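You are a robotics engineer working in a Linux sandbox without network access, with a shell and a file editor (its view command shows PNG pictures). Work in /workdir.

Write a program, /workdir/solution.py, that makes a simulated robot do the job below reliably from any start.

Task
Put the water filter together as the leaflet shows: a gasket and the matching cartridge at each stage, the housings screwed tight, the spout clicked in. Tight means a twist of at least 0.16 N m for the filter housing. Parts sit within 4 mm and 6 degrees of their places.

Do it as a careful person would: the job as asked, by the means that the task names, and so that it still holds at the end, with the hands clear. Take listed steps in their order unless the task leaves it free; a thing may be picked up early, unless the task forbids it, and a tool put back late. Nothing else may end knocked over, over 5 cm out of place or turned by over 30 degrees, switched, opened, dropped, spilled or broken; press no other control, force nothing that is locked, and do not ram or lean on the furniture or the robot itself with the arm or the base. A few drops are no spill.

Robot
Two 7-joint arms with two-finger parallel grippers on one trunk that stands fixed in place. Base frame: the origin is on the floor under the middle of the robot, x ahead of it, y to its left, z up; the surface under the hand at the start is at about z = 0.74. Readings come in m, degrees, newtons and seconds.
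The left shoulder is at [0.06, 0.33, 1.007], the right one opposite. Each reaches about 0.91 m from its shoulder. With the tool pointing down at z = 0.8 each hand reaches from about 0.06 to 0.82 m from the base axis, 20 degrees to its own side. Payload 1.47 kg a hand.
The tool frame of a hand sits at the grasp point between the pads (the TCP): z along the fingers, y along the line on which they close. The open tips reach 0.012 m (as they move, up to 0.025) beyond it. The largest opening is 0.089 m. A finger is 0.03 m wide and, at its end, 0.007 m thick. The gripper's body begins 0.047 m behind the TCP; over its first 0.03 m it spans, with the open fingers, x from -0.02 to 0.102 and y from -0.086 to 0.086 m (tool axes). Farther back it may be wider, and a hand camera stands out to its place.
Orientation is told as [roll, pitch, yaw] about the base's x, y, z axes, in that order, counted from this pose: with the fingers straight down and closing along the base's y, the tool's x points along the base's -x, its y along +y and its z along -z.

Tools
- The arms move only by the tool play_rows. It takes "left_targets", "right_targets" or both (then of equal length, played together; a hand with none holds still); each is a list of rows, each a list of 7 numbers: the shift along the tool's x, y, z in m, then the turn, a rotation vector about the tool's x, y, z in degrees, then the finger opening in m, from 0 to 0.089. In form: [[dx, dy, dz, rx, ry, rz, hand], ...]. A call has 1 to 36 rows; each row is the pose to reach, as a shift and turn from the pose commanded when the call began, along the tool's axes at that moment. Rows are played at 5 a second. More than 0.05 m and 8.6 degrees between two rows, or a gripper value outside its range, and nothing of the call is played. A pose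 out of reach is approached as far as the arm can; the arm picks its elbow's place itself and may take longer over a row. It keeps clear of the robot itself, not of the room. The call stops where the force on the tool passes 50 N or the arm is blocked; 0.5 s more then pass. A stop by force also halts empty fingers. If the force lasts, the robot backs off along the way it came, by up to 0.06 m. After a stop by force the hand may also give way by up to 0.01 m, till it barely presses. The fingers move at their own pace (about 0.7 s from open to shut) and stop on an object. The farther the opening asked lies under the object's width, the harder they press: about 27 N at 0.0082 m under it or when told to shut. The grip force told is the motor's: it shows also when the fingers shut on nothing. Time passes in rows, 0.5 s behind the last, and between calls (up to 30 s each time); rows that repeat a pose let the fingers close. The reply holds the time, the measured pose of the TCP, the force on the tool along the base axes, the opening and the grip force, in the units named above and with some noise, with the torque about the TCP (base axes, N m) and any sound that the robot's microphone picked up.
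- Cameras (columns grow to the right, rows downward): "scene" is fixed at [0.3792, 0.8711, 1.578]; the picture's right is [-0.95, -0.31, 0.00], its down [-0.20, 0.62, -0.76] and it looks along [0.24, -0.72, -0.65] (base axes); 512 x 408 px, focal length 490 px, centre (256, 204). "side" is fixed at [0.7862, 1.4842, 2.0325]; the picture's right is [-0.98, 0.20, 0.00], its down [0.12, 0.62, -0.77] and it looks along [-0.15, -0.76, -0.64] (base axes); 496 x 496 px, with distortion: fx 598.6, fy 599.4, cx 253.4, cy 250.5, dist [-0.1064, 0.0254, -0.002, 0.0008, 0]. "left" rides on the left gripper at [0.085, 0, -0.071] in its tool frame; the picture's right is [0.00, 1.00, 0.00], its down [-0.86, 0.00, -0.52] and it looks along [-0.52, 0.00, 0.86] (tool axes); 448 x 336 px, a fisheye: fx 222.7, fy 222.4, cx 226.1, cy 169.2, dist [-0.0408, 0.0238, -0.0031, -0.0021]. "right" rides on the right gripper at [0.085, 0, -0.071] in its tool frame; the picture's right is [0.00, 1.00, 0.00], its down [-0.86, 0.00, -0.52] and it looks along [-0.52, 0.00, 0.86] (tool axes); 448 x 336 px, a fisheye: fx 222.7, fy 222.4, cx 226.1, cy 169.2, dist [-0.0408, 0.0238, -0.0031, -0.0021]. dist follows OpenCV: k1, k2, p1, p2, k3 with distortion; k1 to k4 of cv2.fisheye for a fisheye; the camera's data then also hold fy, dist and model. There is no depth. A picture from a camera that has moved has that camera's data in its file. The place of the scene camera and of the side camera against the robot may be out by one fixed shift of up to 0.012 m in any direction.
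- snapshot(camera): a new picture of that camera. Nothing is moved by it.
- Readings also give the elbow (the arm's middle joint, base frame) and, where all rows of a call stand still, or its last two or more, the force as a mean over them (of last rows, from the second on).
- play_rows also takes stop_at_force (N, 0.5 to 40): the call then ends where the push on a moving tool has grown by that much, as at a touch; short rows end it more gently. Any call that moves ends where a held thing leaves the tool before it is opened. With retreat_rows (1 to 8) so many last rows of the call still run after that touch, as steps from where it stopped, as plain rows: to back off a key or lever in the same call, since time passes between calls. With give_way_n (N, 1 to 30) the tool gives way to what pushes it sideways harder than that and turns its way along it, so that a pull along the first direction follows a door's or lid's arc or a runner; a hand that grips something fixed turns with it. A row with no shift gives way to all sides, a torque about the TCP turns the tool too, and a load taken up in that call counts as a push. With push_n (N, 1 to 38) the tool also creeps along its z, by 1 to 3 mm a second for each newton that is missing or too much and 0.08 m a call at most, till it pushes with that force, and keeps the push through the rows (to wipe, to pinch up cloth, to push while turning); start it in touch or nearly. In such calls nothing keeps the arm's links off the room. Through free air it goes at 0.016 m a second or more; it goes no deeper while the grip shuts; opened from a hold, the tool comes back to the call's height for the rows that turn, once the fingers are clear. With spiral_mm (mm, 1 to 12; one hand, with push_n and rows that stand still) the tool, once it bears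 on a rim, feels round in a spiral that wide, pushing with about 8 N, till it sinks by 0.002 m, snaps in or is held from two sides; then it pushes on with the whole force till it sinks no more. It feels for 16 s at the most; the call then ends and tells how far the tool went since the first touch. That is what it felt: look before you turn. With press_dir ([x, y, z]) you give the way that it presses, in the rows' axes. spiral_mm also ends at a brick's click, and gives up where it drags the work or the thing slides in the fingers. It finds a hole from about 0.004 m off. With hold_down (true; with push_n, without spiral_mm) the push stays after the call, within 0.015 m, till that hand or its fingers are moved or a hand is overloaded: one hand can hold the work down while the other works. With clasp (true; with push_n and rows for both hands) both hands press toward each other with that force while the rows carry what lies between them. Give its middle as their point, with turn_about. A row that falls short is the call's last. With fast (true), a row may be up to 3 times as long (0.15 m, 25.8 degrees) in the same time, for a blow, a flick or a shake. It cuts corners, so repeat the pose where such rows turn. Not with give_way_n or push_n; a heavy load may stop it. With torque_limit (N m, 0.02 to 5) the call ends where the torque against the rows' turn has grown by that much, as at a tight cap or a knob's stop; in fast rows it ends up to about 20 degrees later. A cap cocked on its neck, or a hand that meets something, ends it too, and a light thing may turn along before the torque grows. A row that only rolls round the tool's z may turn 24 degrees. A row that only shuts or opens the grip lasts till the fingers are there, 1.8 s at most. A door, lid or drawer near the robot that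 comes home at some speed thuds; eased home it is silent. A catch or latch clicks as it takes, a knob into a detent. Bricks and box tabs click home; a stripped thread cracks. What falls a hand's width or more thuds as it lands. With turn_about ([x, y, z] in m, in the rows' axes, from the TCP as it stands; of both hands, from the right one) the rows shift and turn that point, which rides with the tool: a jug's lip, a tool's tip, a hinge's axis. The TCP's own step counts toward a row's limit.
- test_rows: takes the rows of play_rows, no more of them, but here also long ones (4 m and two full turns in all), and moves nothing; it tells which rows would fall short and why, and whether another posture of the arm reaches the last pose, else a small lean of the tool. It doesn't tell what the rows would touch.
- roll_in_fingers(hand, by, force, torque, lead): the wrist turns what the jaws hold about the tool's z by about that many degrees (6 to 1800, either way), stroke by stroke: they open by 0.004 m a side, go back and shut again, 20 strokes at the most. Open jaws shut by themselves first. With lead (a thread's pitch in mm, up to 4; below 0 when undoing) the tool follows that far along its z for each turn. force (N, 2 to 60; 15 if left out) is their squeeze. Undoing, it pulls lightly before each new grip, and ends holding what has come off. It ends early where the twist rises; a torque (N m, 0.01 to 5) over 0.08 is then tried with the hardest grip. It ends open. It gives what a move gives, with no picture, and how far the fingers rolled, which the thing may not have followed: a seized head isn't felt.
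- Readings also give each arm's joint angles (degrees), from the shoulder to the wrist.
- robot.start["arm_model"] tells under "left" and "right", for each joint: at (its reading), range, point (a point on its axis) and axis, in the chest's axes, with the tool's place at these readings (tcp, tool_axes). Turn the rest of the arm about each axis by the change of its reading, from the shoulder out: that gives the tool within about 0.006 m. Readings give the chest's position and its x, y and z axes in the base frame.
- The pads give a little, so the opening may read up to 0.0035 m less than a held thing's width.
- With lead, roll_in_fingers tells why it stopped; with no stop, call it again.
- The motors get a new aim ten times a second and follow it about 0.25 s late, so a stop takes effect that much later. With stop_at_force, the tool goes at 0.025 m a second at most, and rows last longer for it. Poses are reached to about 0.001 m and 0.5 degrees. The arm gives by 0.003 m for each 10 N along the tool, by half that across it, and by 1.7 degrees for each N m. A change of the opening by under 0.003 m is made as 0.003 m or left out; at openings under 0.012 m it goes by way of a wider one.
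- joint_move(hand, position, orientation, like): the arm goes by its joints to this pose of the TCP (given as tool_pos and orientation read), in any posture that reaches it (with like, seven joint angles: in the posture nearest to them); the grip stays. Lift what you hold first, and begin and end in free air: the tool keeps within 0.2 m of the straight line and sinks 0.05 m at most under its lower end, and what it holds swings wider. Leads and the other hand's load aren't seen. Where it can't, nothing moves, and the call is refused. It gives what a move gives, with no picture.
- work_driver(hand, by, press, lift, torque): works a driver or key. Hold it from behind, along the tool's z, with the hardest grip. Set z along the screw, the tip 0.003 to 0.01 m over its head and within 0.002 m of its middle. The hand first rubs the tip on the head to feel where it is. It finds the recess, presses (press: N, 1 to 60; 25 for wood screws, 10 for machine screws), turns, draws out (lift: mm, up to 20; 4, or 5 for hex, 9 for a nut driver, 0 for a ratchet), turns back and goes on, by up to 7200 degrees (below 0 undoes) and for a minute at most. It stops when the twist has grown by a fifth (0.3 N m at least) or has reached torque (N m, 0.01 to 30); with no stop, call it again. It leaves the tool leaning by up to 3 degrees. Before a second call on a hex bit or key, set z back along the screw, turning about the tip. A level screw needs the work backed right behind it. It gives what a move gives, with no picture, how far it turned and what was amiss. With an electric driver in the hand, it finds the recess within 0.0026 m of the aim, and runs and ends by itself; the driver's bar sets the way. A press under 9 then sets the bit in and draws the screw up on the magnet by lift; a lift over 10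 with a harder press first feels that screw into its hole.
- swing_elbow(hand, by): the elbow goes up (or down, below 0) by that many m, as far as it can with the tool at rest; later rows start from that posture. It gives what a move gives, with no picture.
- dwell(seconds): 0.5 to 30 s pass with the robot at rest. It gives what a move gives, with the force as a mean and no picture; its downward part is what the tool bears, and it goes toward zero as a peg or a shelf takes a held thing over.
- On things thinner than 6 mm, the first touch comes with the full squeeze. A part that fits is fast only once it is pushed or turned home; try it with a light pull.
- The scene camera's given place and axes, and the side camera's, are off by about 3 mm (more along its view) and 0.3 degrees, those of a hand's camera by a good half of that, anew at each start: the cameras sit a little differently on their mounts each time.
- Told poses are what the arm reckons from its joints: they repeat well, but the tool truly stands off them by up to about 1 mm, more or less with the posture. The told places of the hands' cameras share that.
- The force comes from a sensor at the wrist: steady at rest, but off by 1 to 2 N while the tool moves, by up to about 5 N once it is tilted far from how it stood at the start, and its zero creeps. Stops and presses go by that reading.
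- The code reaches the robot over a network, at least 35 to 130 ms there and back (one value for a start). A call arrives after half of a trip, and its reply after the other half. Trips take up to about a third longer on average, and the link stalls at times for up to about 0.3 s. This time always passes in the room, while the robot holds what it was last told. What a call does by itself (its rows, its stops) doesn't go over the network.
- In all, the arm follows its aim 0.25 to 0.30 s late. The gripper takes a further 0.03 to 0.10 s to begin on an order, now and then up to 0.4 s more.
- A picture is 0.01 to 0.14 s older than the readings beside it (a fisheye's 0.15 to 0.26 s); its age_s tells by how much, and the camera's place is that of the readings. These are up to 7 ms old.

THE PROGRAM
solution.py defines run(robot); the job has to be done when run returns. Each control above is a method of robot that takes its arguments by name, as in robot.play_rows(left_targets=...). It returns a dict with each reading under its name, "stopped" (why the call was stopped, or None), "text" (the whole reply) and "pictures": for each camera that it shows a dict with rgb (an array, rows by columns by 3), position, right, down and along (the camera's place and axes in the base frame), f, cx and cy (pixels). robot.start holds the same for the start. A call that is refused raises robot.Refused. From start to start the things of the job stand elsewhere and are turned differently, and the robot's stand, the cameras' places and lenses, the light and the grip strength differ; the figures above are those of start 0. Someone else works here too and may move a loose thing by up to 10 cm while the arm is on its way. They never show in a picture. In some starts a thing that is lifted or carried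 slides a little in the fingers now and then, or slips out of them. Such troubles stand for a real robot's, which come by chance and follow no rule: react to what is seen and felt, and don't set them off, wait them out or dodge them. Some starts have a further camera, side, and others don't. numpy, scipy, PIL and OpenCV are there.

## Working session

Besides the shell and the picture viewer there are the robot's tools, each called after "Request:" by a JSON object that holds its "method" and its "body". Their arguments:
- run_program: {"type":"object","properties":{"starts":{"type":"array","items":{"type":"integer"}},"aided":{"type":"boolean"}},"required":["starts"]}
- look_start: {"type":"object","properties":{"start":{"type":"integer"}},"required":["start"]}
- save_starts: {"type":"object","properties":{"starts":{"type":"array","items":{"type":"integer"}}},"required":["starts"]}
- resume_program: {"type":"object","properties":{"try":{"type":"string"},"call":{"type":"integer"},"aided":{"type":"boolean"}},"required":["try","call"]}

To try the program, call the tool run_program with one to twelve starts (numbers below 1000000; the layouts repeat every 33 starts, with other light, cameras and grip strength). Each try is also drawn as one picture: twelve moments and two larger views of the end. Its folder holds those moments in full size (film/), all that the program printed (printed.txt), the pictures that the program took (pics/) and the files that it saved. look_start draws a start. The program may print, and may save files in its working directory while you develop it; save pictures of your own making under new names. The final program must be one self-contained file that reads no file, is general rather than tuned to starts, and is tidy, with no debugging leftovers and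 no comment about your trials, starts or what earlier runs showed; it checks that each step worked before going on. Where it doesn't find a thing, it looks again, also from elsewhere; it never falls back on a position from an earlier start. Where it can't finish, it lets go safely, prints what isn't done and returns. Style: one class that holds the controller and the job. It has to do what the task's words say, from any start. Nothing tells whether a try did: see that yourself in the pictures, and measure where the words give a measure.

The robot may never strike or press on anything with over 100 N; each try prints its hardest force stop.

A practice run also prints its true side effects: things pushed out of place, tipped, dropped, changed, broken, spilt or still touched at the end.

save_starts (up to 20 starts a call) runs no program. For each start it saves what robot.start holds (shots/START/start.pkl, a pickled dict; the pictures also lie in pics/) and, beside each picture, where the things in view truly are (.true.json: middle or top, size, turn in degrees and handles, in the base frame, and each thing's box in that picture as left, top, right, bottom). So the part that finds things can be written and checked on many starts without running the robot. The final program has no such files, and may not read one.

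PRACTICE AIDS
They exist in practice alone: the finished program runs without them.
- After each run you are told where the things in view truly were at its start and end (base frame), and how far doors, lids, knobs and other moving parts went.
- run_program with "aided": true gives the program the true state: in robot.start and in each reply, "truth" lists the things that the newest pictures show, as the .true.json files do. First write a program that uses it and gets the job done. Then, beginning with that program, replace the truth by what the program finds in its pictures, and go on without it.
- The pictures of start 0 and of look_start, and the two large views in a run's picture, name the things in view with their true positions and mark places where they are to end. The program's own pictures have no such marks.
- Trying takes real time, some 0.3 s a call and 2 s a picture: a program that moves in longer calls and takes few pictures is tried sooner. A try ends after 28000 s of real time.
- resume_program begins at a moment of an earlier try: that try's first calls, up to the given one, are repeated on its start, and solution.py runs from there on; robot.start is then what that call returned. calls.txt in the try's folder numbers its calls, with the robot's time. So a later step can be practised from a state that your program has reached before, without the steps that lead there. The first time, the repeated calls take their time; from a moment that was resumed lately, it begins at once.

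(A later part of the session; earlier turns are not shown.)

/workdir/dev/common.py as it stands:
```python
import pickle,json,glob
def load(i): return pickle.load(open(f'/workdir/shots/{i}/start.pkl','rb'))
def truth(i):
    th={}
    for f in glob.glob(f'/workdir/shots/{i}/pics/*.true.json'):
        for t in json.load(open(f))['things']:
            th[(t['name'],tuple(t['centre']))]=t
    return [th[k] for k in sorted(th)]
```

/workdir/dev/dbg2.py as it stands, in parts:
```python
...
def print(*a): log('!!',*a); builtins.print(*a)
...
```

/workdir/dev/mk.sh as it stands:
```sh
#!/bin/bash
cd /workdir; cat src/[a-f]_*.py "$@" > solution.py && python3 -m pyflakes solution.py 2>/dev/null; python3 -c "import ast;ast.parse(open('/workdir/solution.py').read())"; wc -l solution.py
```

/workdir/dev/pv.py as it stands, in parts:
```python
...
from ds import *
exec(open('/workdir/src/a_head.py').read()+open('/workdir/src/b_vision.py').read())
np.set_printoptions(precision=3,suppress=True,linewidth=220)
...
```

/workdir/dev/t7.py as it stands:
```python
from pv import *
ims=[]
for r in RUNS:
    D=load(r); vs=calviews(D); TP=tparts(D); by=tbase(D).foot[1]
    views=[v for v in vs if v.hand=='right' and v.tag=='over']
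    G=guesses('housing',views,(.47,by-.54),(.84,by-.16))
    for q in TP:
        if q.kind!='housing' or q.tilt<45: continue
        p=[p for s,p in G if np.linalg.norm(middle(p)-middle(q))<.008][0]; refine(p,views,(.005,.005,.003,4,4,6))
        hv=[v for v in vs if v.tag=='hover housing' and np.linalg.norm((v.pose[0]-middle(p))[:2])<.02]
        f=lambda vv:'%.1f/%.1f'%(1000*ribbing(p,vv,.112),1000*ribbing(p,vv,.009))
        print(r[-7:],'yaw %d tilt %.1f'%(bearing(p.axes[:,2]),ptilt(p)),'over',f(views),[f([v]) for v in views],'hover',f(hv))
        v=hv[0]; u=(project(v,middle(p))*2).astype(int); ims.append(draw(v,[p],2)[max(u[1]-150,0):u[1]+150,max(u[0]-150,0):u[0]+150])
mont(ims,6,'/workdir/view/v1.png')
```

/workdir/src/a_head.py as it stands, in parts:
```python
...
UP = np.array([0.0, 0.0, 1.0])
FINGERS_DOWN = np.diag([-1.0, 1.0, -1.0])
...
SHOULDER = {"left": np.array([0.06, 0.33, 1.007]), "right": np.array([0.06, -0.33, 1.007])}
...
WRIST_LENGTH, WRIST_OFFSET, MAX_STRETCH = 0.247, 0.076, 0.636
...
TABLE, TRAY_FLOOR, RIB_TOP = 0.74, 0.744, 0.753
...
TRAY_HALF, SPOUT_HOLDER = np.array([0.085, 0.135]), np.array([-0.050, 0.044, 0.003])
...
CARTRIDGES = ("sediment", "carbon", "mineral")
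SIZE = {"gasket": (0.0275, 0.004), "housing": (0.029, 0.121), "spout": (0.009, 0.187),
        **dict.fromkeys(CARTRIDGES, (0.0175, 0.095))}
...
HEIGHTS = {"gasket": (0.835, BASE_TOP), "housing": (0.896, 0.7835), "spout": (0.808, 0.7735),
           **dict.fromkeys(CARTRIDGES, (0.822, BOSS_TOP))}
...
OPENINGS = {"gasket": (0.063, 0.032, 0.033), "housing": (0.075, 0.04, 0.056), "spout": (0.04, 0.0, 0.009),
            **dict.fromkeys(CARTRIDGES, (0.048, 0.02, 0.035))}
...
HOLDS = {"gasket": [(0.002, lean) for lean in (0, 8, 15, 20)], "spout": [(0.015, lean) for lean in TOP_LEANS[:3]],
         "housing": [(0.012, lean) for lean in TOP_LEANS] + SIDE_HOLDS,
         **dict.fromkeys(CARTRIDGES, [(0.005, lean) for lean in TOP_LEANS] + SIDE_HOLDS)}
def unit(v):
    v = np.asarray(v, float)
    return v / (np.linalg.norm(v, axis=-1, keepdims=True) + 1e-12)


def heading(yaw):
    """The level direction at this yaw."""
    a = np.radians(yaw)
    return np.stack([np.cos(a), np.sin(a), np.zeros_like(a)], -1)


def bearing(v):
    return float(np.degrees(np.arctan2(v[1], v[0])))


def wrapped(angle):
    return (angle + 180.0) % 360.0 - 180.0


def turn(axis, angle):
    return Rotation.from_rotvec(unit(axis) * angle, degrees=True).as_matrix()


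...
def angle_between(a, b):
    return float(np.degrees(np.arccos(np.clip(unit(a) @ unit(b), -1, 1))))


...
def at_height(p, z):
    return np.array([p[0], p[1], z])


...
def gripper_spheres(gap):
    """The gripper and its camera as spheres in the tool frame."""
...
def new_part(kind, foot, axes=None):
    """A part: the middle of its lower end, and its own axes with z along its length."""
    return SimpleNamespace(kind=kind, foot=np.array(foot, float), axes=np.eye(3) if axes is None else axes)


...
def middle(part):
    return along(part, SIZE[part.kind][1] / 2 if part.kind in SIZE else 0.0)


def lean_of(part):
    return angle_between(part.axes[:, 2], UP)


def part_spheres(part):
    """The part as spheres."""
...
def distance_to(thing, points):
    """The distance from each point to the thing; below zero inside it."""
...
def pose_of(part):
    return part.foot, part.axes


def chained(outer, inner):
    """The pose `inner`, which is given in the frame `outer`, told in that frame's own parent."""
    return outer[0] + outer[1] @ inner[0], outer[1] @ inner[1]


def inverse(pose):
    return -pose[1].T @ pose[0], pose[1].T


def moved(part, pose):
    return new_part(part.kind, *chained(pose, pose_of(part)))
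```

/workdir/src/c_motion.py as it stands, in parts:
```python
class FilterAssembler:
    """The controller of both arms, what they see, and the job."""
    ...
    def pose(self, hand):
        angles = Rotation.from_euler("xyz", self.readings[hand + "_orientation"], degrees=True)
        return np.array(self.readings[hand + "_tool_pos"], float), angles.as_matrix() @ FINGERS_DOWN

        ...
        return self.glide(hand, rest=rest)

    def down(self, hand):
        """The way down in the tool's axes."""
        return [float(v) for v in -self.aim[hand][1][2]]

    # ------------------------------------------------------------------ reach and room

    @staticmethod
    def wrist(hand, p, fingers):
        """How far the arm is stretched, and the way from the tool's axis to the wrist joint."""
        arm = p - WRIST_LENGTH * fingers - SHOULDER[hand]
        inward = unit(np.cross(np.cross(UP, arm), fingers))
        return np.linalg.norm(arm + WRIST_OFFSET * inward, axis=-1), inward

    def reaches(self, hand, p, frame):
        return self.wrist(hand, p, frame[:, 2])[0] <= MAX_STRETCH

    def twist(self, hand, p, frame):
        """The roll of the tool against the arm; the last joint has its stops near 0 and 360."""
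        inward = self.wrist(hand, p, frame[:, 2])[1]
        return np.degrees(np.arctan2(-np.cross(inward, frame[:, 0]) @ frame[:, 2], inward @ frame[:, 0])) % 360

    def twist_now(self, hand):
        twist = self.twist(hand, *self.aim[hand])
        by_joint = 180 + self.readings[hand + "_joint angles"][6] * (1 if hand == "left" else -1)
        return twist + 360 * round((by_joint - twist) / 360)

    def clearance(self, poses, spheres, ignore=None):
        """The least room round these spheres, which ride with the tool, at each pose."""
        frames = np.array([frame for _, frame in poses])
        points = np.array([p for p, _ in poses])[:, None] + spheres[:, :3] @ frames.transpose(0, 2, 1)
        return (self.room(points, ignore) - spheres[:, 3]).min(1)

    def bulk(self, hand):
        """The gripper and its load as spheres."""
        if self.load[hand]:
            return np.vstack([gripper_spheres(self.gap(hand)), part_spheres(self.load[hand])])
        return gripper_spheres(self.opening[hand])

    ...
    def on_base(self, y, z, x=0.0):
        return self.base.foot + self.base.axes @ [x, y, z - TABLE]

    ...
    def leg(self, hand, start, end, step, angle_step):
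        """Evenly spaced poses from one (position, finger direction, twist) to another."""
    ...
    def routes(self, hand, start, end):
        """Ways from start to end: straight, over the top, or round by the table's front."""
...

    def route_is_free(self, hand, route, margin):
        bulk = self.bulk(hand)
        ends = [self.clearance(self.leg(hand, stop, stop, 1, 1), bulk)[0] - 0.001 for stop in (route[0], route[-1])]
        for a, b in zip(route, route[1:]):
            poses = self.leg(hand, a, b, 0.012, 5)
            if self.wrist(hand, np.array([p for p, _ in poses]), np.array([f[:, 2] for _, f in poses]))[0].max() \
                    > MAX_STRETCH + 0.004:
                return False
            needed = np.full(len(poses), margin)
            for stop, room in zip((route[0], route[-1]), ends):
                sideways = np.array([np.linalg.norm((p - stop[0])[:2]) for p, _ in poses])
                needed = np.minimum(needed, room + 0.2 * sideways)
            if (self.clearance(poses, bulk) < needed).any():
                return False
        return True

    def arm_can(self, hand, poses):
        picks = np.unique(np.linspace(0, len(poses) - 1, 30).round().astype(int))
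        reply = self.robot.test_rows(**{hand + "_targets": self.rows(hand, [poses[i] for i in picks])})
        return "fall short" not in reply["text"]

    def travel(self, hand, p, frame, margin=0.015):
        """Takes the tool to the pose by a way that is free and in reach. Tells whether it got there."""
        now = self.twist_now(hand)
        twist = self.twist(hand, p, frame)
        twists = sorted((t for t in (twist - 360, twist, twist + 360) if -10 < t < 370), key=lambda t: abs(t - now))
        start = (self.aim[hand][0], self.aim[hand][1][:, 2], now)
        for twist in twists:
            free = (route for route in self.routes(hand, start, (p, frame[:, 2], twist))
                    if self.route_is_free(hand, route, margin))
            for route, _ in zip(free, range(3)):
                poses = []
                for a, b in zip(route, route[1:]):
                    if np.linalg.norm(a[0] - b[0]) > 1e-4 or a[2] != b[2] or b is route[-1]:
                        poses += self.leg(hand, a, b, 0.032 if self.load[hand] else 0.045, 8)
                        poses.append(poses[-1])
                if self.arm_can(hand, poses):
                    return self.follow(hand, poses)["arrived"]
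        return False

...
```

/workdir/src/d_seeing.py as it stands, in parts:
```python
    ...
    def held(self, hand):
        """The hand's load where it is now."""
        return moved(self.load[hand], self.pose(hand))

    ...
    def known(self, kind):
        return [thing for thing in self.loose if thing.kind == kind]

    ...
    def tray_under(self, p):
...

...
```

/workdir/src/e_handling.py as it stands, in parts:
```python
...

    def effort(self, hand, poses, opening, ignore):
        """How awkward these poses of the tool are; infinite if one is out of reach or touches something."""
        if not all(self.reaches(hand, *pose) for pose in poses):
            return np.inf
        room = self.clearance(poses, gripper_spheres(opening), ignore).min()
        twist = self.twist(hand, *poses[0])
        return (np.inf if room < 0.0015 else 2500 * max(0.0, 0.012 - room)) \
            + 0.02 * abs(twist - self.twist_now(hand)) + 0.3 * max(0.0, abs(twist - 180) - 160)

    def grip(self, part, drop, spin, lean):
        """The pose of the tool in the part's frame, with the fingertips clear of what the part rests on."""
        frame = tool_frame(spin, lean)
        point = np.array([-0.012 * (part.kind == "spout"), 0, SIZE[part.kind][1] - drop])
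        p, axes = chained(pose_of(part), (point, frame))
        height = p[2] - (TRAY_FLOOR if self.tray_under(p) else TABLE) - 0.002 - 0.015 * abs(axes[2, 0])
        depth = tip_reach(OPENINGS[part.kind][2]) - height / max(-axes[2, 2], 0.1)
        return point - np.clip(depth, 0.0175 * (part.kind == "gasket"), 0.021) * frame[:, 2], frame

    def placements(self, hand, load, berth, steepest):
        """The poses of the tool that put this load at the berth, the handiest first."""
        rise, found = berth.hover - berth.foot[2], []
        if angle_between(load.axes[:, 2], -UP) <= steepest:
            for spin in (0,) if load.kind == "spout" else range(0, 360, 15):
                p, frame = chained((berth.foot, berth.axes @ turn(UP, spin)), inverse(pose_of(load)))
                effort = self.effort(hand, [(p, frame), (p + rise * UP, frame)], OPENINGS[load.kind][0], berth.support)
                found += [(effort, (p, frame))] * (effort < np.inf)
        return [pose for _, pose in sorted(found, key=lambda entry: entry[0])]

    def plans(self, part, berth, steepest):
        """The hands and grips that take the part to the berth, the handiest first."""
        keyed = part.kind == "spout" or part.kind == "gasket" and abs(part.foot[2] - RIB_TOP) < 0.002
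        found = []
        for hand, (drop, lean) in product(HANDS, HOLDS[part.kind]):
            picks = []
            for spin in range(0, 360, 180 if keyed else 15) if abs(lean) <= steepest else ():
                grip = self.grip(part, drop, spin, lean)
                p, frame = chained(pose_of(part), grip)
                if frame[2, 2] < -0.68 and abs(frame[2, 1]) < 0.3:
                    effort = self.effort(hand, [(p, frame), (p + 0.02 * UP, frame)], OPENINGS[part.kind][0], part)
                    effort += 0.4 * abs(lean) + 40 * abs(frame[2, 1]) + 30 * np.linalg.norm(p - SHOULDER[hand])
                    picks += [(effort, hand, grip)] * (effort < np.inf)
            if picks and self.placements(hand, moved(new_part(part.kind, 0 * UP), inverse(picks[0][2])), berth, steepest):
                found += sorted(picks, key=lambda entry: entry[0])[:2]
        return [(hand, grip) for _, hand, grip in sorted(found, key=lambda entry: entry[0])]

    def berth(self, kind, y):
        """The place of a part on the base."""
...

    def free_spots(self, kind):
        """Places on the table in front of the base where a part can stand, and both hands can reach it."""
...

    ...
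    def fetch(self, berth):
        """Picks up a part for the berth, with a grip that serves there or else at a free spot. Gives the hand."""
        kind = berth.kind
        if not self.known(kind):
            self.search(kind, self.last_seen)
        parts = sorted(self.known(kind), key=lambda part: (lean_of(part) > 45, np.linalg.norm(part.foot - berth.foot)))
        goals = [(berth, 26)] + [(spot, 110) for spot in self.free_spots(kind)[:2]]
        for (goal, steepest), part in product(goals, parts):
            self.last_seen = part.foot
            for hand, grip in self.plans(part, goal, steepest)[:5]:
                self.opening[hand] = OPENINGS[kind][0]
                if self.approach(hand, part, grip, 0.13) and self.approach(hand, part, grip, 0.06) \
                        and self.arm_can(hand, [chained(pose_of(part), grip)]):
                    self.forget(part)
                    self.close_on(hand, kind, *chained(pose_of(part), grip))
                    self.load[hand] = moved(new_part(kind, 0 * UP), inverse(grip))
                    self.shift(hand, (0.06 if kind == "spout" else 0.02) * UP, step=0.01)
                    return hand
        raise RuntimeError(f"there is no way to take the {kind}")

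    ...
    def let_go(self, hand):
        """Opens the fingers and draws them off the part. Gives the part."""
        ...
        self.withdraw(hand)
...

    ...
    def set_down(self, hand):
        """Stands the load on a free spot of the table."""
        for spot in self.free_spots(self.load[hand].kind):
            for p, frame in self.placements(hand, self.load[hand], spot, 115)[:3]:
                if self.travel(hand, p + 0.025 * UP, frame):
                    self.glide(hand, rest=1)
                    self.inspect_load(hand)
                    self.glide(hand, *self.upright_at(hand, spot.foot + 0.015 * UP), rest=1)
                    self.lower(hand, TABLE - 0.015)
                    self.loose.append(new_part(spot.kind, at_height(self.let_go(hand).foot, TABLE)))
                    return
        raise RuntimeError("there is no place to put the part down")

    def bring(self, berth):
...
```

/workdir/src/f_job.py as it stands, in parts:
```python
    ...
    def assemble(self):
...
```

```bash
cd /workdir && cat > dev/mock.py <<'E'
import sys,time,glob; sys.path.insert(0,'/workdir/dev')
import common
exec(''.join(open(f).read() for f in sorted(glob.glob('/workdir/src/[a-f]_*.py'))))
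np.set_printoptions(precision=3,suppress=True,linewidth=220)
class Rob:
    class Refused(Exception): pass
    def __init__(s,st):
        s.start={k:v for k,v in st.items() if k!='pictures'}; s.r=dict(s.start); s.t=0
    def test_rows(s,**k): return {'text':'ok'}
    def play_rows(s,**k):
        h='left' if 'left_targets' in k else 'right'; R=np.array(k[h+'_targets']); assert len(R)<=36
        d=np.diff(np.vstack([np.zeros(7),R]),axis=0); assert np.linalg.norm(d[:,:3],axis=1).max()<0.05
        rot=Rotation.from_rotvec(np.vstack([np.zeros(3),R[:,3:6]]),degrees=True); assert np.degrees((rot[:-1].inv()*rot[1:]).magnitude()).max()<8.6
        c=s.c; p,F=c.pose(h); tw=c.twist_now(h)
        for row in R:
            q=p+F@row[:3]; G=F@Rotation.from_rotvec(row[3:6],degrees=True).as_matrix(); tw+=wrapped(c.twist(h,q,G)-tw)
        s.set(h,q,G,tw); s.t+=0.2*len(R)+0.8
        g=R[-1,6]; w={v[1]:v[2] for v in OPENINGS.values()}; s.r[h+'_finger_gap']=w.get(g,g)
        return dict(s.r,stopped=None,text='',time_s=s.t)
    def set(s,h,q,G,tw):
        s.r[h+'_tool_pos']=q; s.r[h+'_orientation']=Rotation.from_matrix(G@FINGERS_DOWN).as_euler('xyz',degrees=True); s.r[h+'_joint angles']=[0]*6+[(tw-180)*(1 if h=='left' else -1)]
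    def roll_in_fingers(s,**k): s.t+=80; return dict(s.r,stopped='the twist at the wrist rose',text='',**{'fingers rolled':1080})
class M(FilterAssembler):
    def look(s,h): return 1
    def locate(s,p,v): return True
    def inspect_load(s,h): pass
    def seen_on_base(s,h,k,y,z): return new_part(k,s.on_base(y,z))
    def survey(s): s.cartridges=list(CARTRIDGES)
    def lower(s,h,z,**k):
        kind=s.load[h].kind; return super().lower(h,max(z,TABLE if z<TABLE else HEIGHTS[kind][1]),**k)
    def close_on(s,h,kind,p,F):
        s.out.append('%s%s:%d'%(kind[0],h[0].upper(),angle_between(F[:,2],-UP))); super().close_on(h,kind,p,F)
    def set_down(s,h): s.out.append('RELAY(%d)'%angle_between(s.load[h].axes[:,2],-UP)); super().set_down(h)
    def travel(s,h,p,F,**k):
        ok=super().travel(h,p,F,**k)
        if not ok: s.out.append('x')
        return ok
def world(i,rng):
    T=common.truth(i); out=[]
    for t in T:
        n=t['name']; c=np.array(t['centre'],float); k=next((k for k in SIZE if k in n),None)
        if k=='spout':
            p=new_part(k,at_height(c,0.743)+0.031*heading(t['yaw']+90),turn(UP,t['yaw']+90)@turn([0,-1,0],2)); ax=turn(UP,t['yaw']+90); out+=[p,new_part('tray',p.foot-ax@SPOUT_HOLDER,ax)]
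        elif k=='gasket': out.append(new_part(k,at_height(c,RIB_TOP),turn(UP,t['yaw']+90)))
        elif k and t['tilt']<45: out.append(new_part(k,at_height(c,TRAY_FLOOR)))
        elif k: out.append(('L',k,c))
    G=[p for p in out if getattr(p,'kind','')=='gasket']; m=np.mean([g.foot for g in G],0); out.append(new_part('tray',at_height(m,TABLE)+G[0].axes@[0.038,0,0],G[0].axes))
    P=[p for p in out if not isinstance(p,tuple)]
    for _,k,c in [p for p in out if isinstance(p,tuple)]:
        for _ in range(500):
            ax=turn(UP,rng.uniform(0,360))@turn([0,-1,0],90); p=new_part(k,c-ax[:,2]*0.0605,ax); sp=part_spheres(p)
            if all((distance_to(q,sp[:,:3])-sp[:,3]).min()>(-0.003 if q.kind=='tray' else 0.003) for q in P): break
        P.append(p)
    return P
BY={0:-.012,1:-.012,2:.088,3:.088,4:.088,8:.088,9:.038,11:.038,12:-.062,15:.088,16:.038,17:-.112,18:-.062,19:.038,31:-.112,32:-.062}
if __name__=='__main__':
  for i in eval(sys.argv[1]):
    rng=np.random.default_rng(i+1000*int(sys.argv[2]) if len(sys.argv)>2 else i)
    r=Rob(common.load(i)); c=M(r); r.c=c; c.out=[]; c.loose=world(i,rng); c.table_middle=BY.get(i,-.012); c.base=new_part('base',[.645,c.table_middle,TABLE])
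    L=[round(bearing(p.axes[:,2])) for p in c.loose if lean_of(p)>45]
    t=time.process_time()
    try: c.assemble()
    except RuntimeError as e: c.out.append('FAIL '+str(e))
    print(i,L,'t %d cpu %d'%(r.t,time.process_time()-t),*c.out,flush=True)
E
python3 dev/mock.py "[0,2,17]"
```

```text
Traceback (most recent call last):
  File "/workdir/dev/mock.py", line 62, in <module>
    try: c.assemble()
         ~~~~~~~~~~^^
  File "<string>", line 1200, in assemble
  File "<string>", line 1189, in attempt
  File "<string>", line 1112, in fit_gasket
  File "<string>", line 1088, in bring
  File "<string>", line 1023, in fetch
  File "<string>", line 976, in plans
TypeError: can't multiply sequence by non-int of type 'numpy.bool'
```

```bash
cd /workdir && python3 - <<'E'
e=open('src/e_handling.py').read()
e=e.replace('''                found += [(effort, (p, frame))] * (effort < np.inf)
        return [pose for _, pose in sorted(found, key=lambda entry: entry[0])]
''','''                found.append((effort, (p, frame)))
        return handiest(found)
''')
e=e.replace('''                    picks += [(effort, hand, grip)] * (effort < np.inf)
            if picks and self.placements(hand, moved(new_part(part.kind, 0 * UP), inverse(picks[0][2])), berth, steepest):
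                found += sorted(picks, key=lambda entry: entry[0])[:2]
        return [(hand, grip) for _, hand, grip in sorted(found, key=lambda entry: entry[0])]
''','''                    picks.append((effort, (hand, grip)))
            if handiest(picks) and self.placements(hand, new_part(part.kind, *inverse(grip)), berth, steepest):
                found += sorted(picks, key=lambda entry: entry[0])[:2]
        return handiest(found)
''')
e=e.replace("moved(new_part(kind, 0 * UP), inverse(grip))","new_part(kind, *inverse(grip))")
open('src/e_handling.py','w').write(e)
a=open('src/a_head.py').read()
a+='''

def handiest(choices):
    """The possible ones among (effort, choice) pairs, from the least effort on."""
    return [choice for effort, choice in sorted(choices, key=lambda entry: entry[0]) if effort < np.inf]
'''
open('src/a_head.py','w').write(a)
E
python3 dev/mock.py "[0,2,17]"
```

```text
0 [] t 642 cpu 4 gL:8 gL:0 gL:0 mL:10 cL:10 sL:10 hR:18 hL:0 hR:10 hL:0 hR:0 hR:0 sR:2
Trying again: there is no place to put the part down.
Trying again: there is no place to put the part down.
Trying again: there is no place to put the part down.
Trying again: there is no place to put the part down.
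Trying again: there is no place to put the part down.
2 [-86] t 212 cpu 11 gL:0 gL:0 gL:0 mL:10 cL:0 sL:0 hR:0 RELAY(0) x x x x x x x x x x x x x x x x x x RELAY(0) x x x x x x x x x x x x x x x x x x RELAY(0) x x x x x x x x x x x x x x x x x x RELAY(0) x x x x x x x x x x x x x x x x x x RELAY(0) x x x x x x x x x x x x x x x x x x FAIL there is no place to put the part down
17 [] t 620 cpu 3 gL:15 gL:8 gL:0 mL:18 cL:10 sL:0 hR:10 hL:0 hR:0 hR:0 hR:10 hR:0 sR:2
```

```bash
cd /workdir && cat > dev/m2.py <<'E'
from mock import *
import mock
def travel(s,h,p,F,**k):
    ok=FilterAssembler.travel(s,h,p,F,**k)
    if not ok:
        now=s.twist_now(h); start=(s.aim[h][0],s.aim[h][1][:,2],now); end=(p,F[:,2],s.twist(h,p,F)); print(start,end)
        for route in s.routes(h,start,end):
            o=[]
            for a,b in zip(route,route[1:]):
                poses=s.leg(h,a,b,0.012,5); o.append('%.3f/%.3f'%(s.clearance(poses,s.bulk(h)).min(),s.wrist(h,np.array([p for p,_ in poses]),np.array([f[:,2] for _,f in poses]))[0].max()))
            print(route[1][0],o)
        sys.exit()
    return ok
M.travel=travel
i=int(sys.argv[1]); rng=np.random.default_rng(i+1000*int(sys.argv[2]) if len(sys.argv)>2 else i)
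r=Rob(common.load(i)); c=M(r); r.c=c; c.out=[]; c.loose=world(i,rng); c.table_middle=BY.get(i,-.012); c.base=new_part('base',[.645,c.table_middle,TABLE]); c.assemble()
E
cd dev; python3 m2.py 2
```

```text
(array([ 0.735, -0.14 ,  0.873]), array([ 0.,  0., -1.]), np.float64(314.2790722142058)) (array([0.525, 0.   , 0.874]), array([ 0.,  0., -1.]), np.float64(309.63753811291593))
[0.525 0.    0.874] ['-0.011/0.628']
[ 0.73  -0.141  0.874] ['0.006/0.631', '-0.009/0.623', '0.025/0.507']
[ 0.73  -0.141  0.874] ['0.006/0.631', '-0.006/0.620', '0.025/0.503', '0.025/0.507', '0.025/0.507']
[ 0.725 -0.143  0.894] ['0.006/0.632', '-0.004/0.623', '0.025/0.510']
[ 0.725 -0.143  0.894] ['0.006/0.632', '0.007/0.619', '0.045/0.508', '0.045/0.512', '0.025/0.510']
[ 0.721 -0.144  0.914] ['0.006/0.634', '0.016/0.623', '0.025/0.515']
[ 0.721 -0.144  0.914] ['0.006/0.634', '0.013/0.618', '0.063/0.514', '0.059/0.518', '0.025/0.515']
[ 0.711 -0.147  0.944] ['0.006/0.634', '0.046/0.621', '0.025/0.523']
[ 0.711 -0.147  0.944] ['0.006/0.634', '0.015/0.617', '0.065/0.524', '0.077/0.527', '0.025/0.523']
[ 0.701 -0.149  0.974] ['0.006/0.634', '0.043/0.622', '0.025/0.534']
[ 0.701 -0.149  0.974] ['0.006/0.634', '0.021/0.618', '0.064/0.535', '0.077/0.539', '0.025/0.534']
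[ 0.687 -0.154  1.014] ['0.006/0.634', '0.035/0.623', '0.025/0.550']
[ 0.687 -0.154  1.014] ['0.006/0.634', '0.017/0.618', '0.063/0.552', '0.082/0.556', '0.025/0.550']
[ 0.668 -0.159  1.054] ['0.006/0.633', '0.040/0.624', '0.025/0.569']
[ 0.668 -0.159  1.054] ['0.006/0.633', '0.026/0.619', '0.072/0.572', '0.102/0.575', '0.025/0.569']
[ 0.634 -0.168  1.114] ['0.006/0.633', '0.081/0.626', '0.025/0.601']
[ 0.634 -0.168  1.114] ['0.006/0.633', '0.078/0.620', '0.107/0.605', '0.148/0.608', '0.025/0.601']
```

```bash
cd /workdir && python3 - <<'E'
c=open('src/c_motion.py').read()
c=c.replace("needed = np.minimum(needed, room + 0.2 * sideways)","needed = np.minimum(needed, room + 0.2 * np.maximum(sideways - 0.02, 0))")
c=c.replace('''    def travel(self, hand, p, frame, margin=0.015):''','''    def travel(self, hand, p, frame):''')
c=c.replace('''        for twist in twists:
            free =''','''        for margin, twist in product((0.015, 0.006), twists):
            free =''')
open('src/c_motion.py','w').write(c)
E
cd dev; (python3 mock.py "range(0,17)" > /tmp/m1.txt 2>&1 &  python3 mock.py "range(17,33)" > /tmp/m2.txt 2>&1; wait); cat /tmp/m1.txt /tmp/m2.txt | cut -c1-200
```

```text
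0 [] t 642 cpu 4 gL:8 gL:0 gL:0 mL:10 cL:10 sL:10 hR:18 hL:0 hR:10 hL:0 hR:0 hR:0 sR:2
<string>:542: UserWarning: Gimbal lock detected. Setting third angle to zero since it is not possible to uniquely determine all angles.
1 [4] t 659 cpu 4 gL:8 gL:0 gL:0 mL:10 cL:0 sL:0 hR:18 hL:0 hR:10 hL:0 hR:0 RELAY(89) hR:0 hR:0 sR:2
Trying again: there is no place to put the part down.
Trying again: there is no place to put the part down.
Trying again: there is no place to put the part down.
Trying again: there is no place to put the part down.
Trying again: there is no place to put the part down.
2 [-86] t 212 cpu 22 gL:0 gL:0 gL:0 mL:10 cL:0 sL:0 hR:0 RELAY(0) x x x x x x x x x x x x x x x x x x RELAY(0) x x x x x x x x x x x x x x x x x x RELAY(0) x x x x x x x x x x x x x x x x x x RELAY(0)
3 [-95] t 681 cpu 7 gL:0 gL:0 gL:0 mL:0 cL:0 sL:0 hR:10 RELAY(10) hL:0 hL:0 hR:18 hL:0 hR:0 RELAY(89) hL:0 hL:0 sR:2
Traceback (most recent call last):
  File "/workdir/dev/mock.py", line 62, in <module>
    try: c.assemble()
         ~~~~~~~~~~^^
  File "<string>", line 1209, in assemble
  File "<string>", line 1194, in attempt
  File "<string>", line 1144, in fit_housing
  File "<string>", line 1093, in bring
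  File "<string>", line 1030, in fetch
  File "<string>", line 1002, in approach
  File "<string>", line 771, in look_from
  File "<string>", line 759, in work_with
  File "<string>", line 755, in park
  File "/workdir/dev/mock.py", line 35, in travel
    ok=super().travel(h,p,F,**k)
  File "<string>", line 734, in travel
  File "<string>", line 560, in follow
  File "<string>", line 542, in command
  File "/workdir/dev/mock.py", line 13, in play_rows
    rot=Rotation.from_rotvec(np.vstack([np.zeros(3),R[:,3:6]]),degrees=True); assert np.degrees((rot[:-1].inv()*rot[1:]).magnitude()).max()<8.6
                                                                                     ^^^^^^^^^^^^^^^^^^^^^^^^^^^^^^^^^^^^^^^^^^^^^^^^^^^^^^^^^^
AssertionError
17 [] t 620 cpu 4 gL:15 gL:8 gL:0 mL:18 cL:10 sL:0 hR:10 hL:0 hR:0 hR:0 hR:10 hR:0 sR:2
<string>:542: UserWarning: Gimbal lock detected. Setting third angle to zero since it is not possible to uniquely determine all angles.
18 [169] t 656 cpu 4 gL:8 gL:0 gL:0 mL:10 cL:0 sL:0 hR:10 hL:0 hR:0 hR:0 hR:0 RELAY(89) hR:0 hR:0 sR:2
19 [] t 622 cpu 3 gL:0 gL:0 gL:0 mL:10 cL:0 sL:0 hR:25 hL:0 hR:10 hL:0 hR:0 hR:0 sR:2
20 [] t 638 cpu 4 gL:8 gL:0 gL:0 mL:10 cL:0 sL:0 hR:18 hL:0 hR:10 hL:0 hR:10 hR:0 sR:2
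21 [38] t 664 cpu 5 gL:8 gL:0 gL:0 mL:10 cL:0 sL:0 hR:18 hL:0 hR:10 hL:0 hR:0 RELAY(89) hR:0 hR:0 sR:2
22 [-171] t 651 cpu 5 gL:8 gL:0 gL:0 mL:10 cL:0 sL:10 hR:18 hL:0 hR:10 hL:0 hR:45 RELAY(45) hR:0 hR:0 sR:2
23 [-102] t 648 cpu 5 gL:8 gL:0 gL:0 mL:10 cL:10 sL:0 hR:18 hL:0 hR:10 hL:0 hR:15 RELAY(75) hR:0 hR:0 sR:2
24 [] t 629 cpu 4 gL:8 gL:0 gL:0 mL:10 cL:0 sL:10 hR:18 hL:0 hR:10 hL:0 hR:0 hR:0 sR:2
25 [-180] t 658 cpu 4 gL:8 gL:0 gL:0 mL:10 cL:0 sL:0 hR:18 hL:0 hR:10 hL:0 hR:0 RELAY(89) hR:0 hR:0 sR:2
26 [-3] t 670 cpu 3 gL:8 gL:0 gL:0 mL:10 cL:10 sL:10 hR:18 hL:0 hR:10 hL:0 hR:0 RELAY(89) hR:0 hR:0 sR:2
27 [-136] t 648 cpu 3 gL:8 gL:0 gL:0 mL:10 cL:0 sL:0 hR:18 hL:0 hR:10 hL:0 hR:45 RELAY(45) hR:0 hR:0 sR:2
28 [-168, -162] t 687 cpu 5 gL:8 gL:0 gL:0 mL:10 cL:0 sL:0 hR:18 hL:0 hR:0 RELAY(89) hL:10 hL:0 hR:0 RELAY(89) hR:0 hR:0 sR:2
29 [-162] t 655 cpu 3 gL:8 gL:0 gL:0 mL:10 cL:10 sL:0 hR:18 hL:0 hR:10 hL:0 hR:0 RELAY(89) hR:0 hR:0 sR:2
Trying again: there is no way to take the housing.
Trying again: there is no way to take the housing.
Trying again: there is no way to take the housing.
Trying again: there is no way to take the housing.
Trying again: there is no way to take the housing.
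30 [-26, -147] t 495 cpu 5 gL:8 gL:0 gL:0 mL:10 cL:0 sL:0 hR:18 hL:0 hR:0 RELAY(89) hL:10 hL:0 FAIL there is no way to take the housing
31 [145] t 664 cpu 3 gL:15 gL:8 gL:0 mL:18 cL:10 sL:0 hR:10 hL:0 hR:0 hR:0 hR:0 RELAY(89) hR:0 hR:0 sR:2
32 [-122] t 657 cpu 3 gL:8 gL:0 gL:0 mL:10 cL:0 sL:0 hR:10 hL:0 hR:10 hR:0 x hR:0 RELAY(89) hR:0 hR:0 sR:2
```

```bash
cd /workdir/dev && python3 m2.py 2 | head -12; cat > m3.py <<'E'
from mock import *
i=int(sys.argv[1]); rng=np.random.default_rng(i+1000*int(sys.argv[2]) if len(sys.argv)>2 else i)
r=Rob(common.load(i)); c=M(r); r.c=c; c.out=[]; c.loose=world(i,rng); c.table_middle=BY.get(i,-.012); c.base=new_part('base',[.645,c.table_middle,TABLE])
c.loose=[p for p in c.loose if p.kind!='housing' or lean_of(p)>45]
for part in c.known('housing'):
    print(middle(part),bearing(part.axes[:,2]))
    for drop,lean in HOLDS['housing']:
        for spin in (0,180):
            g=c.grip(part,drop,spin,lean); p,F=chained(pose_of(part),g)
            if F[2,2]<-0.68: print(drop,lean,spin,p,'stretch %.3f'%c.wrist('right',p+0.02*UP,F[:,2])[0],'room',c.clearance([(p,F)],gripper_spheres(0.075),part),len(c.placements('right',new_part('housing',*inverse(g)),c.free_spots('housing')[0],110)))
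E
python3 m3.py 30; cd ..; python3 dev/t7.py 2>&1 | cut -c1-40
```

```text
(array([ 0.735, -0.14 ,  0.873]), array([ 0.,  0., -1.]), np.float64(314.2790722142058)) (array([0.525, 0.   , 0.874]), array([ 0.,  0., -1.]), np.float64(309.63753811291593))
[0.525 0.    0.874] ['-0.011/0.628']
[ 0.73  -0.141  0.874] ['0.006/0.631', '-0.009/0.623', '0.025/0.507']
[ 0.73  -0.141  0.874] ['0.006/0.631', '-0.006/0.620', '0.025/0.503', '0.025/0.507', '0.025/0.507']
[ 0.725 -0.143  0.894] ['0.006/0.632', '-0.004/0.623', '0.025/0.510']
[ 0.725 -0.143  0.894] ['0.006/0.632', '0.007/0.619', '0.045/0.508', '0.045/0.512', '0.025/0.510']
[ 0.721 -0.144  0.914] ['0.006/0.634', '0.016/0.623', '0.025/0.515']
[ 0.721 -0.144  0.914] ['0.006/0.634', '0.013/0.618', '0.063/0.514', '0.059/0.518', '0.025/0.515']
[ 0.711 -0.147  0.944] ['0.006/0.634', '0.046/0.621', '0.025/0.523']
[ 0.711 -0.147  0.944] ['0.006/0.634', '0.015/0.617', '0.065/0.524', '0.077/0.527', '0.025/0.523']
[ 0.701 -0.149  0.974] ['0.006/0.634', '0.043/0.622', '0.025/0.534']
[ 0.701 -0.149  0.974] ['0.006/0.634', '0.021/0.618', '0.064/0.535', '0.077/0.539', '0.025/0.534']
[ 0.712 -0.47   0.773] -25.521480480462504
0.025 45 180 [ 0.744 -0.485  0.773] stretch 0.819 room [0.] 17
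0.025 -45 0 [ 0.744 -0.485  0.773] stretch 0.819 room [0.] 17
0.03 60 180 [ 0.74  -0.483  0.773] stretch 0.752 room [0.] 14
0.03 -60 0 [ 0.74  -0.483  0.773] stretch 0.752 room [0.] 15
0.04 75 180 [ 0.73  -0.479  0.773] stretch 0.677 room [0.] 1
0.04 -75 0 [ 0.73  -0.479  0.773] stretch 0.677 room [0.] 14
0.04 90 180 [ 0.73  -0.479  0.773] stretch 0.612 room [0.003] 0
0.04 -90 0 [ 0.73  -0.479  0.773] stretch 0.612 room [0.003] 11
0.06 90 180 [ 0.712 -0.47   0.773] stretch 0.592 room [0.004] 0
0.06 -90 0 [ 0.712 -0.47   0.773] stretch 0.592 room [0.004] 3
0.06 105 180 [ 0.712 -0.47   0.773] stretch 0.532 room [0.007] 0
0.06 -105 0 [ 0.712 -0.47   0.773] stretch 0.532 room [0.007] 0
[ 0.717 -0.29   0.773] -146.78171404084804
0.025 45 180 [ 0.687 -0.309  0.773] stretch 0.434 room [-0.036] 17
0.025 -45 0 [ 0.687 -0.309  0.773] stretch 0.434 room [-0.036] 17
0.03 60 180 [ 0.691 -0.307  0.773] stretch 0.462 room [-0.042] 14
0.03 -60 0 [ 0.691 -0.307  0.773] stretch 0.462 room [-0.042] 15
0.04 75 180 [ 0.7   -0.301  0.773] stretch 0.512 room [-0.014] 1
0.04 -75 0 [ 0.7   -0.301  0.773] stretch 0.512 room [-0.014] 14
0.04 90 180 [ 0.7   -0.301  0.773] stretch 0.565 room [0.004] 0
0.04 -90 0 [ 0.7   -0.301  0.773] stretch 0.565 room [-0.003] 11
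0.06 90 180 [ 0.717 -0.29   0.773] stretch 0.583 room [0.003] 0
0.06 -90 0 [ 0.717 -0.29   0.773] stretch 0.583 room [-0.008] 3
0.06 105 180 [ 0.717 -0.29   0.773] stretch 0.641 room [0.] 0
0.06 -105 0 [ 0.717 -0.29   0.773] stretch 0.641 room [-0.003] 0
start13 yaw 6 tilt 90.2 over 646.6/205.9
start13 yaw 175 tilt 90.5 over 98.1/513.
start18 yaw -1 tilt 90.6 over 94.1/294.4
start28 yaw 4 tilt 90.4 over 445.3/140.7
start28 yaw 174 tilt 90.3 over 125.5/354
_start3 yaw 79 tilt 90.6 over 710.8/103.
start30 yaw -149 tilt 90.6 over 226.6/69
start30 yaw -13 tilt 91.0 over 67.5/406.
start31 yaw 147 tilt 90.6 over 407.5/79.
_start4 yaw 172 tilt 90.5 over 93.8/435.
_start5 yaw -15 tilt 90.6 over 122.6/482
_start2 yaw 84 tilt 91.1 over 724.1/130.
```

```bash
cd /workdir/dev && cat >> m2.py <<'E'
E
sed -i 's/        sys.exit()/        route=list(s.routes(h,start,end))[7]; print(route); B=s.bulk(h)\n        for q,G in [(start[0],s.aim[h][1])]+s.leg(h,route[0],route[1],0.012,5):\n            P=q+B[:,:3]@G.T; print(q,[(t.kind,round(float((distance_to(t,P)-B[:,3]).min()),4)) for t in s.things() if (distance_to(t,P)-B[:,3]).min()<0.02])\n        sys.exit()/' m2.py; python3 m2.py 2 | tail -9
```

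```text
[(array([ 0.735, -0.14 ,  0.873]), array([ 0.,  0., -1.]), np.float64(314.2790722142058)), (array([ 0.711, -0.147,  0.944]), array([ 0.,  0., -1.]), np.float64(314.2790722142058)), (array([0.525, 0.   , 0.944]), array([ 0.,  0., -1.]), np.float64(309.63753811291593)), (array([0.525, 0.   , 0.874]), array([ 0.,  0., -1.]), np.float64(309.63753811291593))]
[ 0.735 -0.14   0.873] [('tray', 0.0124), ('housing', 0.007)]
[ 0.732 -0.141  0.883] [('housing', 0.0063)]
[ 0.728 -0.142  0.893] [('housing', 0.0057)]
[ 0.725 -0.143  0.903] [('housing', 0.0076)]
[ 0.721 -0.144  0.914] [('housing', 0.0128)]
[ 0.718 -0.145  0.924] []
[ 0.714 -0.146  0.934] []
[ 0.711 -0.147  0.944] []
```

```bash
cd /workdir && python3 - <<'E'
c=open('src/c_motion.py').read()
i=c.index('    def route_is_free('); j=c.index('    def arm_can(')
c=c[:i]+'''    def route_is_free(self, hand, route, margin):
        """Whether the route is in reach and keeps the margin; near its ends, a share of the room that there is."""
        bulk = self.bulk(hand)
        ends = [self.clearance(self.leg(hand, stop, stop, 1, 1), bulk)[0] for stop in (route[0], route[-1])]
        for a, b in zip(route, route[1:]):
            poses = self.leg(hand, a, b, 0.012, 5)
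            places, fingers = np.array([p for p, _ in poses]), np.array([frame[:, 2] for _, frame in poses])
            needed = np.full(len(poses), margin)
            for stop, room in zip((route[0], route[-1]), ends):
                sideways = np.linalg.norm((places - stop[0])[:, :2], axis=1)
                needed = np.minimum(needed, min(0.6 * room, room - 0.001) + 0.2 * np.maximum(sideways - 0.02, 0))
            if self.wrist(hand, places, fingers)[0].max() > MAX_STRETCH + 0.004 \\
                    or self.crosswise(hand, places, fingers).max() > 0.9 or (self.clearance(poses, bulk) < needed).any():
                return False
        return True

'''+c[j:]
c=c.replace('''    def reaches(self''','''    @staticmethod
    def crosswise(hand, p, fingers):
        """How far the fingers point across the arm's plane; at 1 the wrist locks."""
        return abs((unit(np.cross(UP, p - WRIST_LENGTH * fingers - SHOULDER[hand])) * fingers).sum(-1))

    def reaches(self''')
c=c.replace("product((0.015, 0.006), twists)","product((0.015, 0.005), twists)")
open('src/c_motion.py','w').write(c)
e=open('src/e_handling.py').read()
e=e.replace('''        if not all(self.reaches(hand, *pose) for pose in poses):
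            return np.inf
        room = self.clearance(poses, gripper_spheres(opening), ignore).min()
        twist = self.twist(hand, *poses[0])
        return (np.inf if room < 0.0015 else 2500 * max(0.0, 0.012 - room)) \\
            + 0.02 * abs(twist - self.twist_now(hand)) + 0.3 * max(0.0, abs(twist - 180) - 160)
''','''        p, frame = poses[0]
        crosswise, twist = self.crosswise(hand, p, frame[:, 2]), self.twist(hand, p, frame)
        if crosswise > 0.75 or not all(self.reaches(hand, *pose) for pose in poses):
            return np.inf
        room = self.clearance(poses, gripper_spheres(opening), ignore).min()
        return (np.inf if room < 0.0015 else 2500 * max(0.0, 0.012 - room)) + 25 * crosswise ** 2 \\
            + 0.02 * abs(twist - self.twist_now(hand)) + 0.3 * max(0.0, abs(twist - 180) - 160)
''')
e=e.replace('''            if handiest(picks) and self.placements(hand, new_part(part.kind, *inverse(grip)), berth, steepest):
                found += sorted(picks, key=lambda entry: entry[0])[:2]
''','''            found += [(effort, (hand, grip)) for effort, (_, grip) in sorted(picks, key=lambda entry: entry[0])[:2]
                      if effort < np.inf and self.placements(hand, new_part(part.kind, *inverse(grip)), berth, steepest)]
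''')
open('src/e_handling.py','w').write(e)
E
cd dev; (python3 -W ignore mock.py "range(0,17)" > /tmp/m1.txt 2>&1 &  python3 -W ignore mock.py "range(17,33)" > /tmp/m2.txt 2>&1; wait); cat /tmp/m1.txt /tmp/m2.txt | cut -c1-200
```

```text
0 [] t 643 cpu 4 gL:8 gL:0 gL:0 mL:10 cL:10 sL:10 hR:18 hL:0 hR:10 hL:0 hR:0 hR:0 sR:2
1 [4] t 658 cpu 6 gL:8 gL:0 gL:0 mL:10 cL:0 sL:0 hR:18 hL:0 hR:10 hL:0 hR:0 RELAY(89) hR:0 hR:0 sR:2
2 [-86] t 680 cpu 8 gL:0 gL:0 gL:0 mL:10 cL:0 sL:0 hR:0 RELAY(0) hL:0 hL:0 hR:18 hL:0 hR:0 RELAY(89) hL:0 hL:0 sR:2
3 [-95] t 680 cpu 8 gL:0 gL:0 gL:0 mL:0 cL:0 sL:0 hR:10 RELAY(10) hL:0 hL:0 hR:18 hL:0 hR:0 RELAY(89) hL:0 hL:0 sR:2
4 [160] t 674 cpu 6 gL:0 gL:0 gL:0 mL:0 cL:0 sL:0 hR:10 RELAY(10) hL:0 hL:0 hR:18 hL:0 hR:0 RELAY(89) hL:0 hL:0 sR:2
5 [110] t 659 cpu 4 gL:8 gL:0 gL:0 mL:10 cL:0 sL:0 hR:18 hL:0 hR:10 hL:0 hR:0 RELAY(89) hR:0 hR:0 sR:2
6 [] t 631 cpu 5 gL:8 gL:0 gL:0 mL:10 cL:10 sL:10 hR:18 hL:0 hR:10 hL:0 hR:0 hR:0 sR:2
7 [] t 631 cpu 4 gL:8 gL:0 gL:0 mL:10 cL:0 sL:0 hR:18 hL:0 hR:10 hL:0 hR:10 hR:0 sR:2
8 [] t 649 cpu 6 gL:0 gL:0 gL:0 mL:10 cL:0 sL:0 hR:10 RELAY(10) hL:0 hL:0 hR:18 hL:0 hR:10 hL:0 sR:2
9 [-170] t 658 cpu 6 gL:0 gL:0 gL:0 mL:10 cL:0 sL:10 hR:25 hL:0 hR:10 hL:0 hR:0 RELAY(89) hR:0 hR:0 sR:2
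10 [] t 626 cpu 5 gL:8 gL:0 gL:0 mL:10 cL:0 sL:0 hR:18 hL:0 hR:10 hL:0 hR:0 hR:0 sR:2
11 [] t 627 cpu 5 gL:0 gL:0 gL:0 mL:10 cL:0 sL:0 hR:25 hL:0 hR:10 hL:0 hR:0 hR:0 sR:2
12 [] t 623 cpu 5 gL:8 gL:0 gL:0 mL:10 cL:0 sL:0 hR:10 hL:0 hR:0 hR:0 hR:0 hR:0 sR:2
13 [-179, 175] t 678 cpu 8 gL:8 gL:0 gL:0 mL:10 cL:0 sL:0 hR:18 hL:0 hR:0 RELAY(89) hR:10 hL:0 hR:45 RELAY(45) hR:0 hR:0 sR:2
14 [] t 636 cpu 5 gL:8 gL:0 gL:0 mL:10 cL:0 sL:0 hR:18 hL:0 hR:10 hL:0 hR:10 hR:0 sR:2
15 [] t 653 cpu 5 gL:0 gL:0 gL:0 mL:0 cL:0 sL:0 hR:10 RELAY(10) hL:0 hL:0 hR:18 hL:0 hR:10 hL:0 sR:2
16 [] t 628 cpu 4 gL:0 gL:0 gL:0 mL:0 cL:0 sL:0 hR:25 hL:0 hR:10 hL:0 hR:0 hR:0 sR:2
17 [] t 619 cpu 3 gL:15 gL:8 gL:0 mL:18 cL:10 sL:0 hR:10 hL:0 hR:0 hR:0 hR:10 hR:0 sR:2
18 [169] t 650 cpu 4 gL:8 gL:0 gL:0 mL:10 cL:0 sL:0 hR:10 hL:0 hR:0 hR:0 hR:0 RELAY(89) hR:0 hR:0 sR:2
19 [] t 621 cpu 3 gL:0 gL:0 gL:0 mL:10 cL:0 sL:0 hR:25 hL:0 hR:10 hL:0 hR:0 hR:0 sR:2
20 [] t 637 cpu 3 gL:8 gL:0 gL:0 mL:10 cL:0 sL:0 hR:18 hL:0 hR:10 hL:0 hR:10 hR:0 sR:2
21 [38] t 663 cpu 4 gL:8 gL:0 gL:0 mL:10 cL:0 sL:0 hR:18 hL:0 hR:10 hL:0 hR:0 RELAY(89) hR:0 hR:0 sR:2
22 [-171] t 648 cpu 5 gL:8 gL:0 gL:0 mL:10 cL:0 sL:10 hR:18 hL:0 hR:10 hL:0 hR:45 RELAY(45) hR:0 hR:0 sR:2
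23 [-102] t 645 cpu 7 gL:8 gL:0 gL:0 mL:10 cL:10 sL:0 hR:18 hL:0 hR:10 hL:0 hR:15 RELAY(75) hR:0 hR:0 sR:2
24 [] t 628 cpu 7 gL:8 gL:0 gL:0 mL:10 cL:0 sL:10 hR:18 hL:0 hR:10 hL:0 hR:0 hR:0 sR:2
25 [-180] t 654 cpu 4 gL:8 gL:0 gL:0 mL:10 cL:0 sL:0 hR:18 hL:0 hR:10 hL:0 hR:0 RELAY(89) hR:0 hR:0 sR:2
26 [-3] t 669 cpu 4 gL:8 gL:0 gL:0 mL:10 cL:10 sL:10 hR:18 hL:0 hR:10 hL:0 hR:0 RELAY(89) hR:0 hR:0 sR:2
27 [-136] t 645 cpu 5 gL:8 gL:0 gL:0 mL:10 cL:0 sL:0 hR:18 hL:0 hR:10 hL:0 hR:30 RELAY(60) hR:0 hR:0 sR:2
28 [-168, -162] t 682 cpu 8 gL:8 gL:0 gL:0 mL:10 cL:0 sL:0 hR:18 hL:0 hR:0 RELAY(89) hR:10 hL:0 hR:0 RELAY(89) hR:0 hR:0 sR:2
29 [-162] t 654 cpu 6 gL:8 gL:0 gL:0 mL:10 cL:10 sL:0 hR:18 hL:0 hR:10 hL:0 hR:0 RELAY(89) hR:0 hR:0 sR:2
Trying again: there is no way to take the housing.
Trying again: there is no way to take the housing.
Trying again: there is no way to take the housing.
Trying again: there is no way to take the housing.
Trying again: there is no way to take the housing.
30 [-26, -147] t 497 cpu 6 gL:8 gL:0 gL:0 mL:10 cL:0 sL:0 hR:18 hL:0 hR:0 RELAY(89) hR:10 hL:0 FAIL there is no way to take the housing
31 [145] t 662 cpu 4 gL:15 gL:8 gL:0 mL:18 cL:10 sL:0 hR:10 hL:0 hR:0 hR:0 hR:0 RELAY(89) hR:0 hR:0 sR:2
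32 [-122] t 655 cpu 5 gL:8 gL:0 gL:0 mL:10 cL:0 sL:0 hR:10 hL:0 hR:10 hR:0 x hR:0 RELAY(89) hR:0 hR:0 sR:2
```

```bash
cd /workdir && python3 - <<'E'
e=open('src/e_handling.py').read()
e=e.replace('''        height = p[2] - (TRAY_FLOOR if self.tray_under(p) else TABLE) - 0.002 - 0.015 * abs(axes[2, 0])
''','''        corner = abs(axes[2, :2]) @ [0.015, OPENINGS[part.kind][0] / 2 + 0.007]
        height = p[2] - (TRAY_FLOOR if self.tray_under(p) else TABLE) - 0.002 - corner
''')
e=e.replace('''    def effort(self, hand, poses, opening, ignore):
        """How awkward these poses of the tool are; infinite if one is out of reach or touches something."""
        p, frame = poses[0]
        crosswise, twist = self.crosswise(hand, p, frame[:, 2]), self.twist(hand, p, frame)
        if crosswise > 0.75 or not all(self.reaches(hand, *pose) for pose in poses):
            return np.inf
        room = self.clearance(poses, gripper_spheres(opening), ignore).min()
''','''    def effort(self, hand, p, frame, rise, kind, ignore):
        """How awkward it is to stand at this pose, to rise from it and to back off; infinite if it can't be done."""
        crosswise, twist = self.crosswise(hand, p, frame[:, 2]), self.twist(hand, p, frame)
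        if crosswise > 0.75 or not self.reaches(hand, p + rise * UP, frame) or not self.reaches(hand, p, frame):
            return np.inf
        ways = [0 * UP, rise / 2 * UP, rise * UP, -0.03 * frame[:, 2], -0.06 * frame[:, 2]]
        room = self.clearance([(p + way, frame) for way in ways], gripper_spheres(OPENINGS[kind][0]), ignore).min()
''')
e=e.replace('''                effort = self.effort(hand, [(p, frame), (p + rise * UP, frame)], OPENINGS[load.kind][0], berth.support)
                found.append((effort, (p, frame)))
''','''                found.append((self.effort(hand, p, frame, rise, load.kind, berth.support), (p, frame)))
''')
e=e.replace('''                    effort = self.effort(hand, [(p, frame), (p + 0.02 * UP, frame)], OPENINGS[part.kind][0], part)
''','''                    effort = self.effort(hand, p, frame, 0.02, part.kind, part)
''')
e=e.replace('''                      if effort < np.inf and self.placements(hand, new_part(part.kind, *inverse(grip)), berth, steepest)]''',
'''                      if effort < np.inf
                      and (not berth or self.placements(hand, new_part(part.kind, *inverse(grip)), berth, steepest))]''')
e=e.replace('''[(spot, 110) for spot in self.free_spots(kind)[:2]]''','''[(spot, 110) for spot in self.free_spots(kind)[:2]] + [(None, 110)]''')
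e=e.replace('''        raise RuntimeError("there is no place to put the part down")
''','''        self.lay_down(hand)

    def lay_down(self, hand):
        """Puts the load on a free spot of the table as it hangs, with its top towards the robot if it lies."""
        load, frame = self.load[hand], self.aim[hand][1]
        if lean_of(self.held(hand)) > 45:
            frame = turn(UP, 180 - bearing(frame @ load.axes[:, 2])) @ frame
        spheres = part_spheres(moved(load, (0 * UP, frame)))
        lowest = at_height(spheres.mean(0), (spheres[:, 2] - spheres[:, 3]).min())
        for spot in self.free_spots(load.kind):
            if self.travel(hand, spot.foot + 0.025 * UP - lowest, frame):
                self.lower(hand, self.held(hand).foot[2] - 0.035)
                self.loose.append(self.let_go(hand))
                return
        raise RuntimeError("there is no place to put the part down")
''')
open('src/e_handling.py','w').write(e)
E
cd dev; python3 -W ignore mock.py "[30,2,17,22]"; cd ..; dev/mk.sh dev/dbg2.py
```

```text
30 [-26, -147] t 691 cpu 7 gL:8 gL:0 gL:0 mL:10 cL:0 sL:0 hR:18 hL:0 hR:21 RELAY(75) hR:10 hL:0 hR:0 RELAY(89) hR:0 hR:0 sR:2
2 [-86] t 680 cpu 8 gL:0 gL:0 gL:0 mL:10 cL:0 sL:0 hR:0 RELAY(0) hL:0 hL:0 hR:18 hL:0 hR:0 RELAY(89) hL:0 hL:0 sR:2
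17 [] t 619 cpu 4 gL:15 gL:8 gL:0 mL:18 cL:10 sL:0 hR:10 hL:0 hR:0 hR:0 hR:10 hR:0 sR:2
22 [-171] t 648 cpu 6 gL:8 gL:0 gL:0 mL:10 cL:0 sL:10 hR:18 hL:0 hR:10 hL:0 hR:45 RELAY(45) hR:0 hR:0 sR:2
1298 solution.py
```

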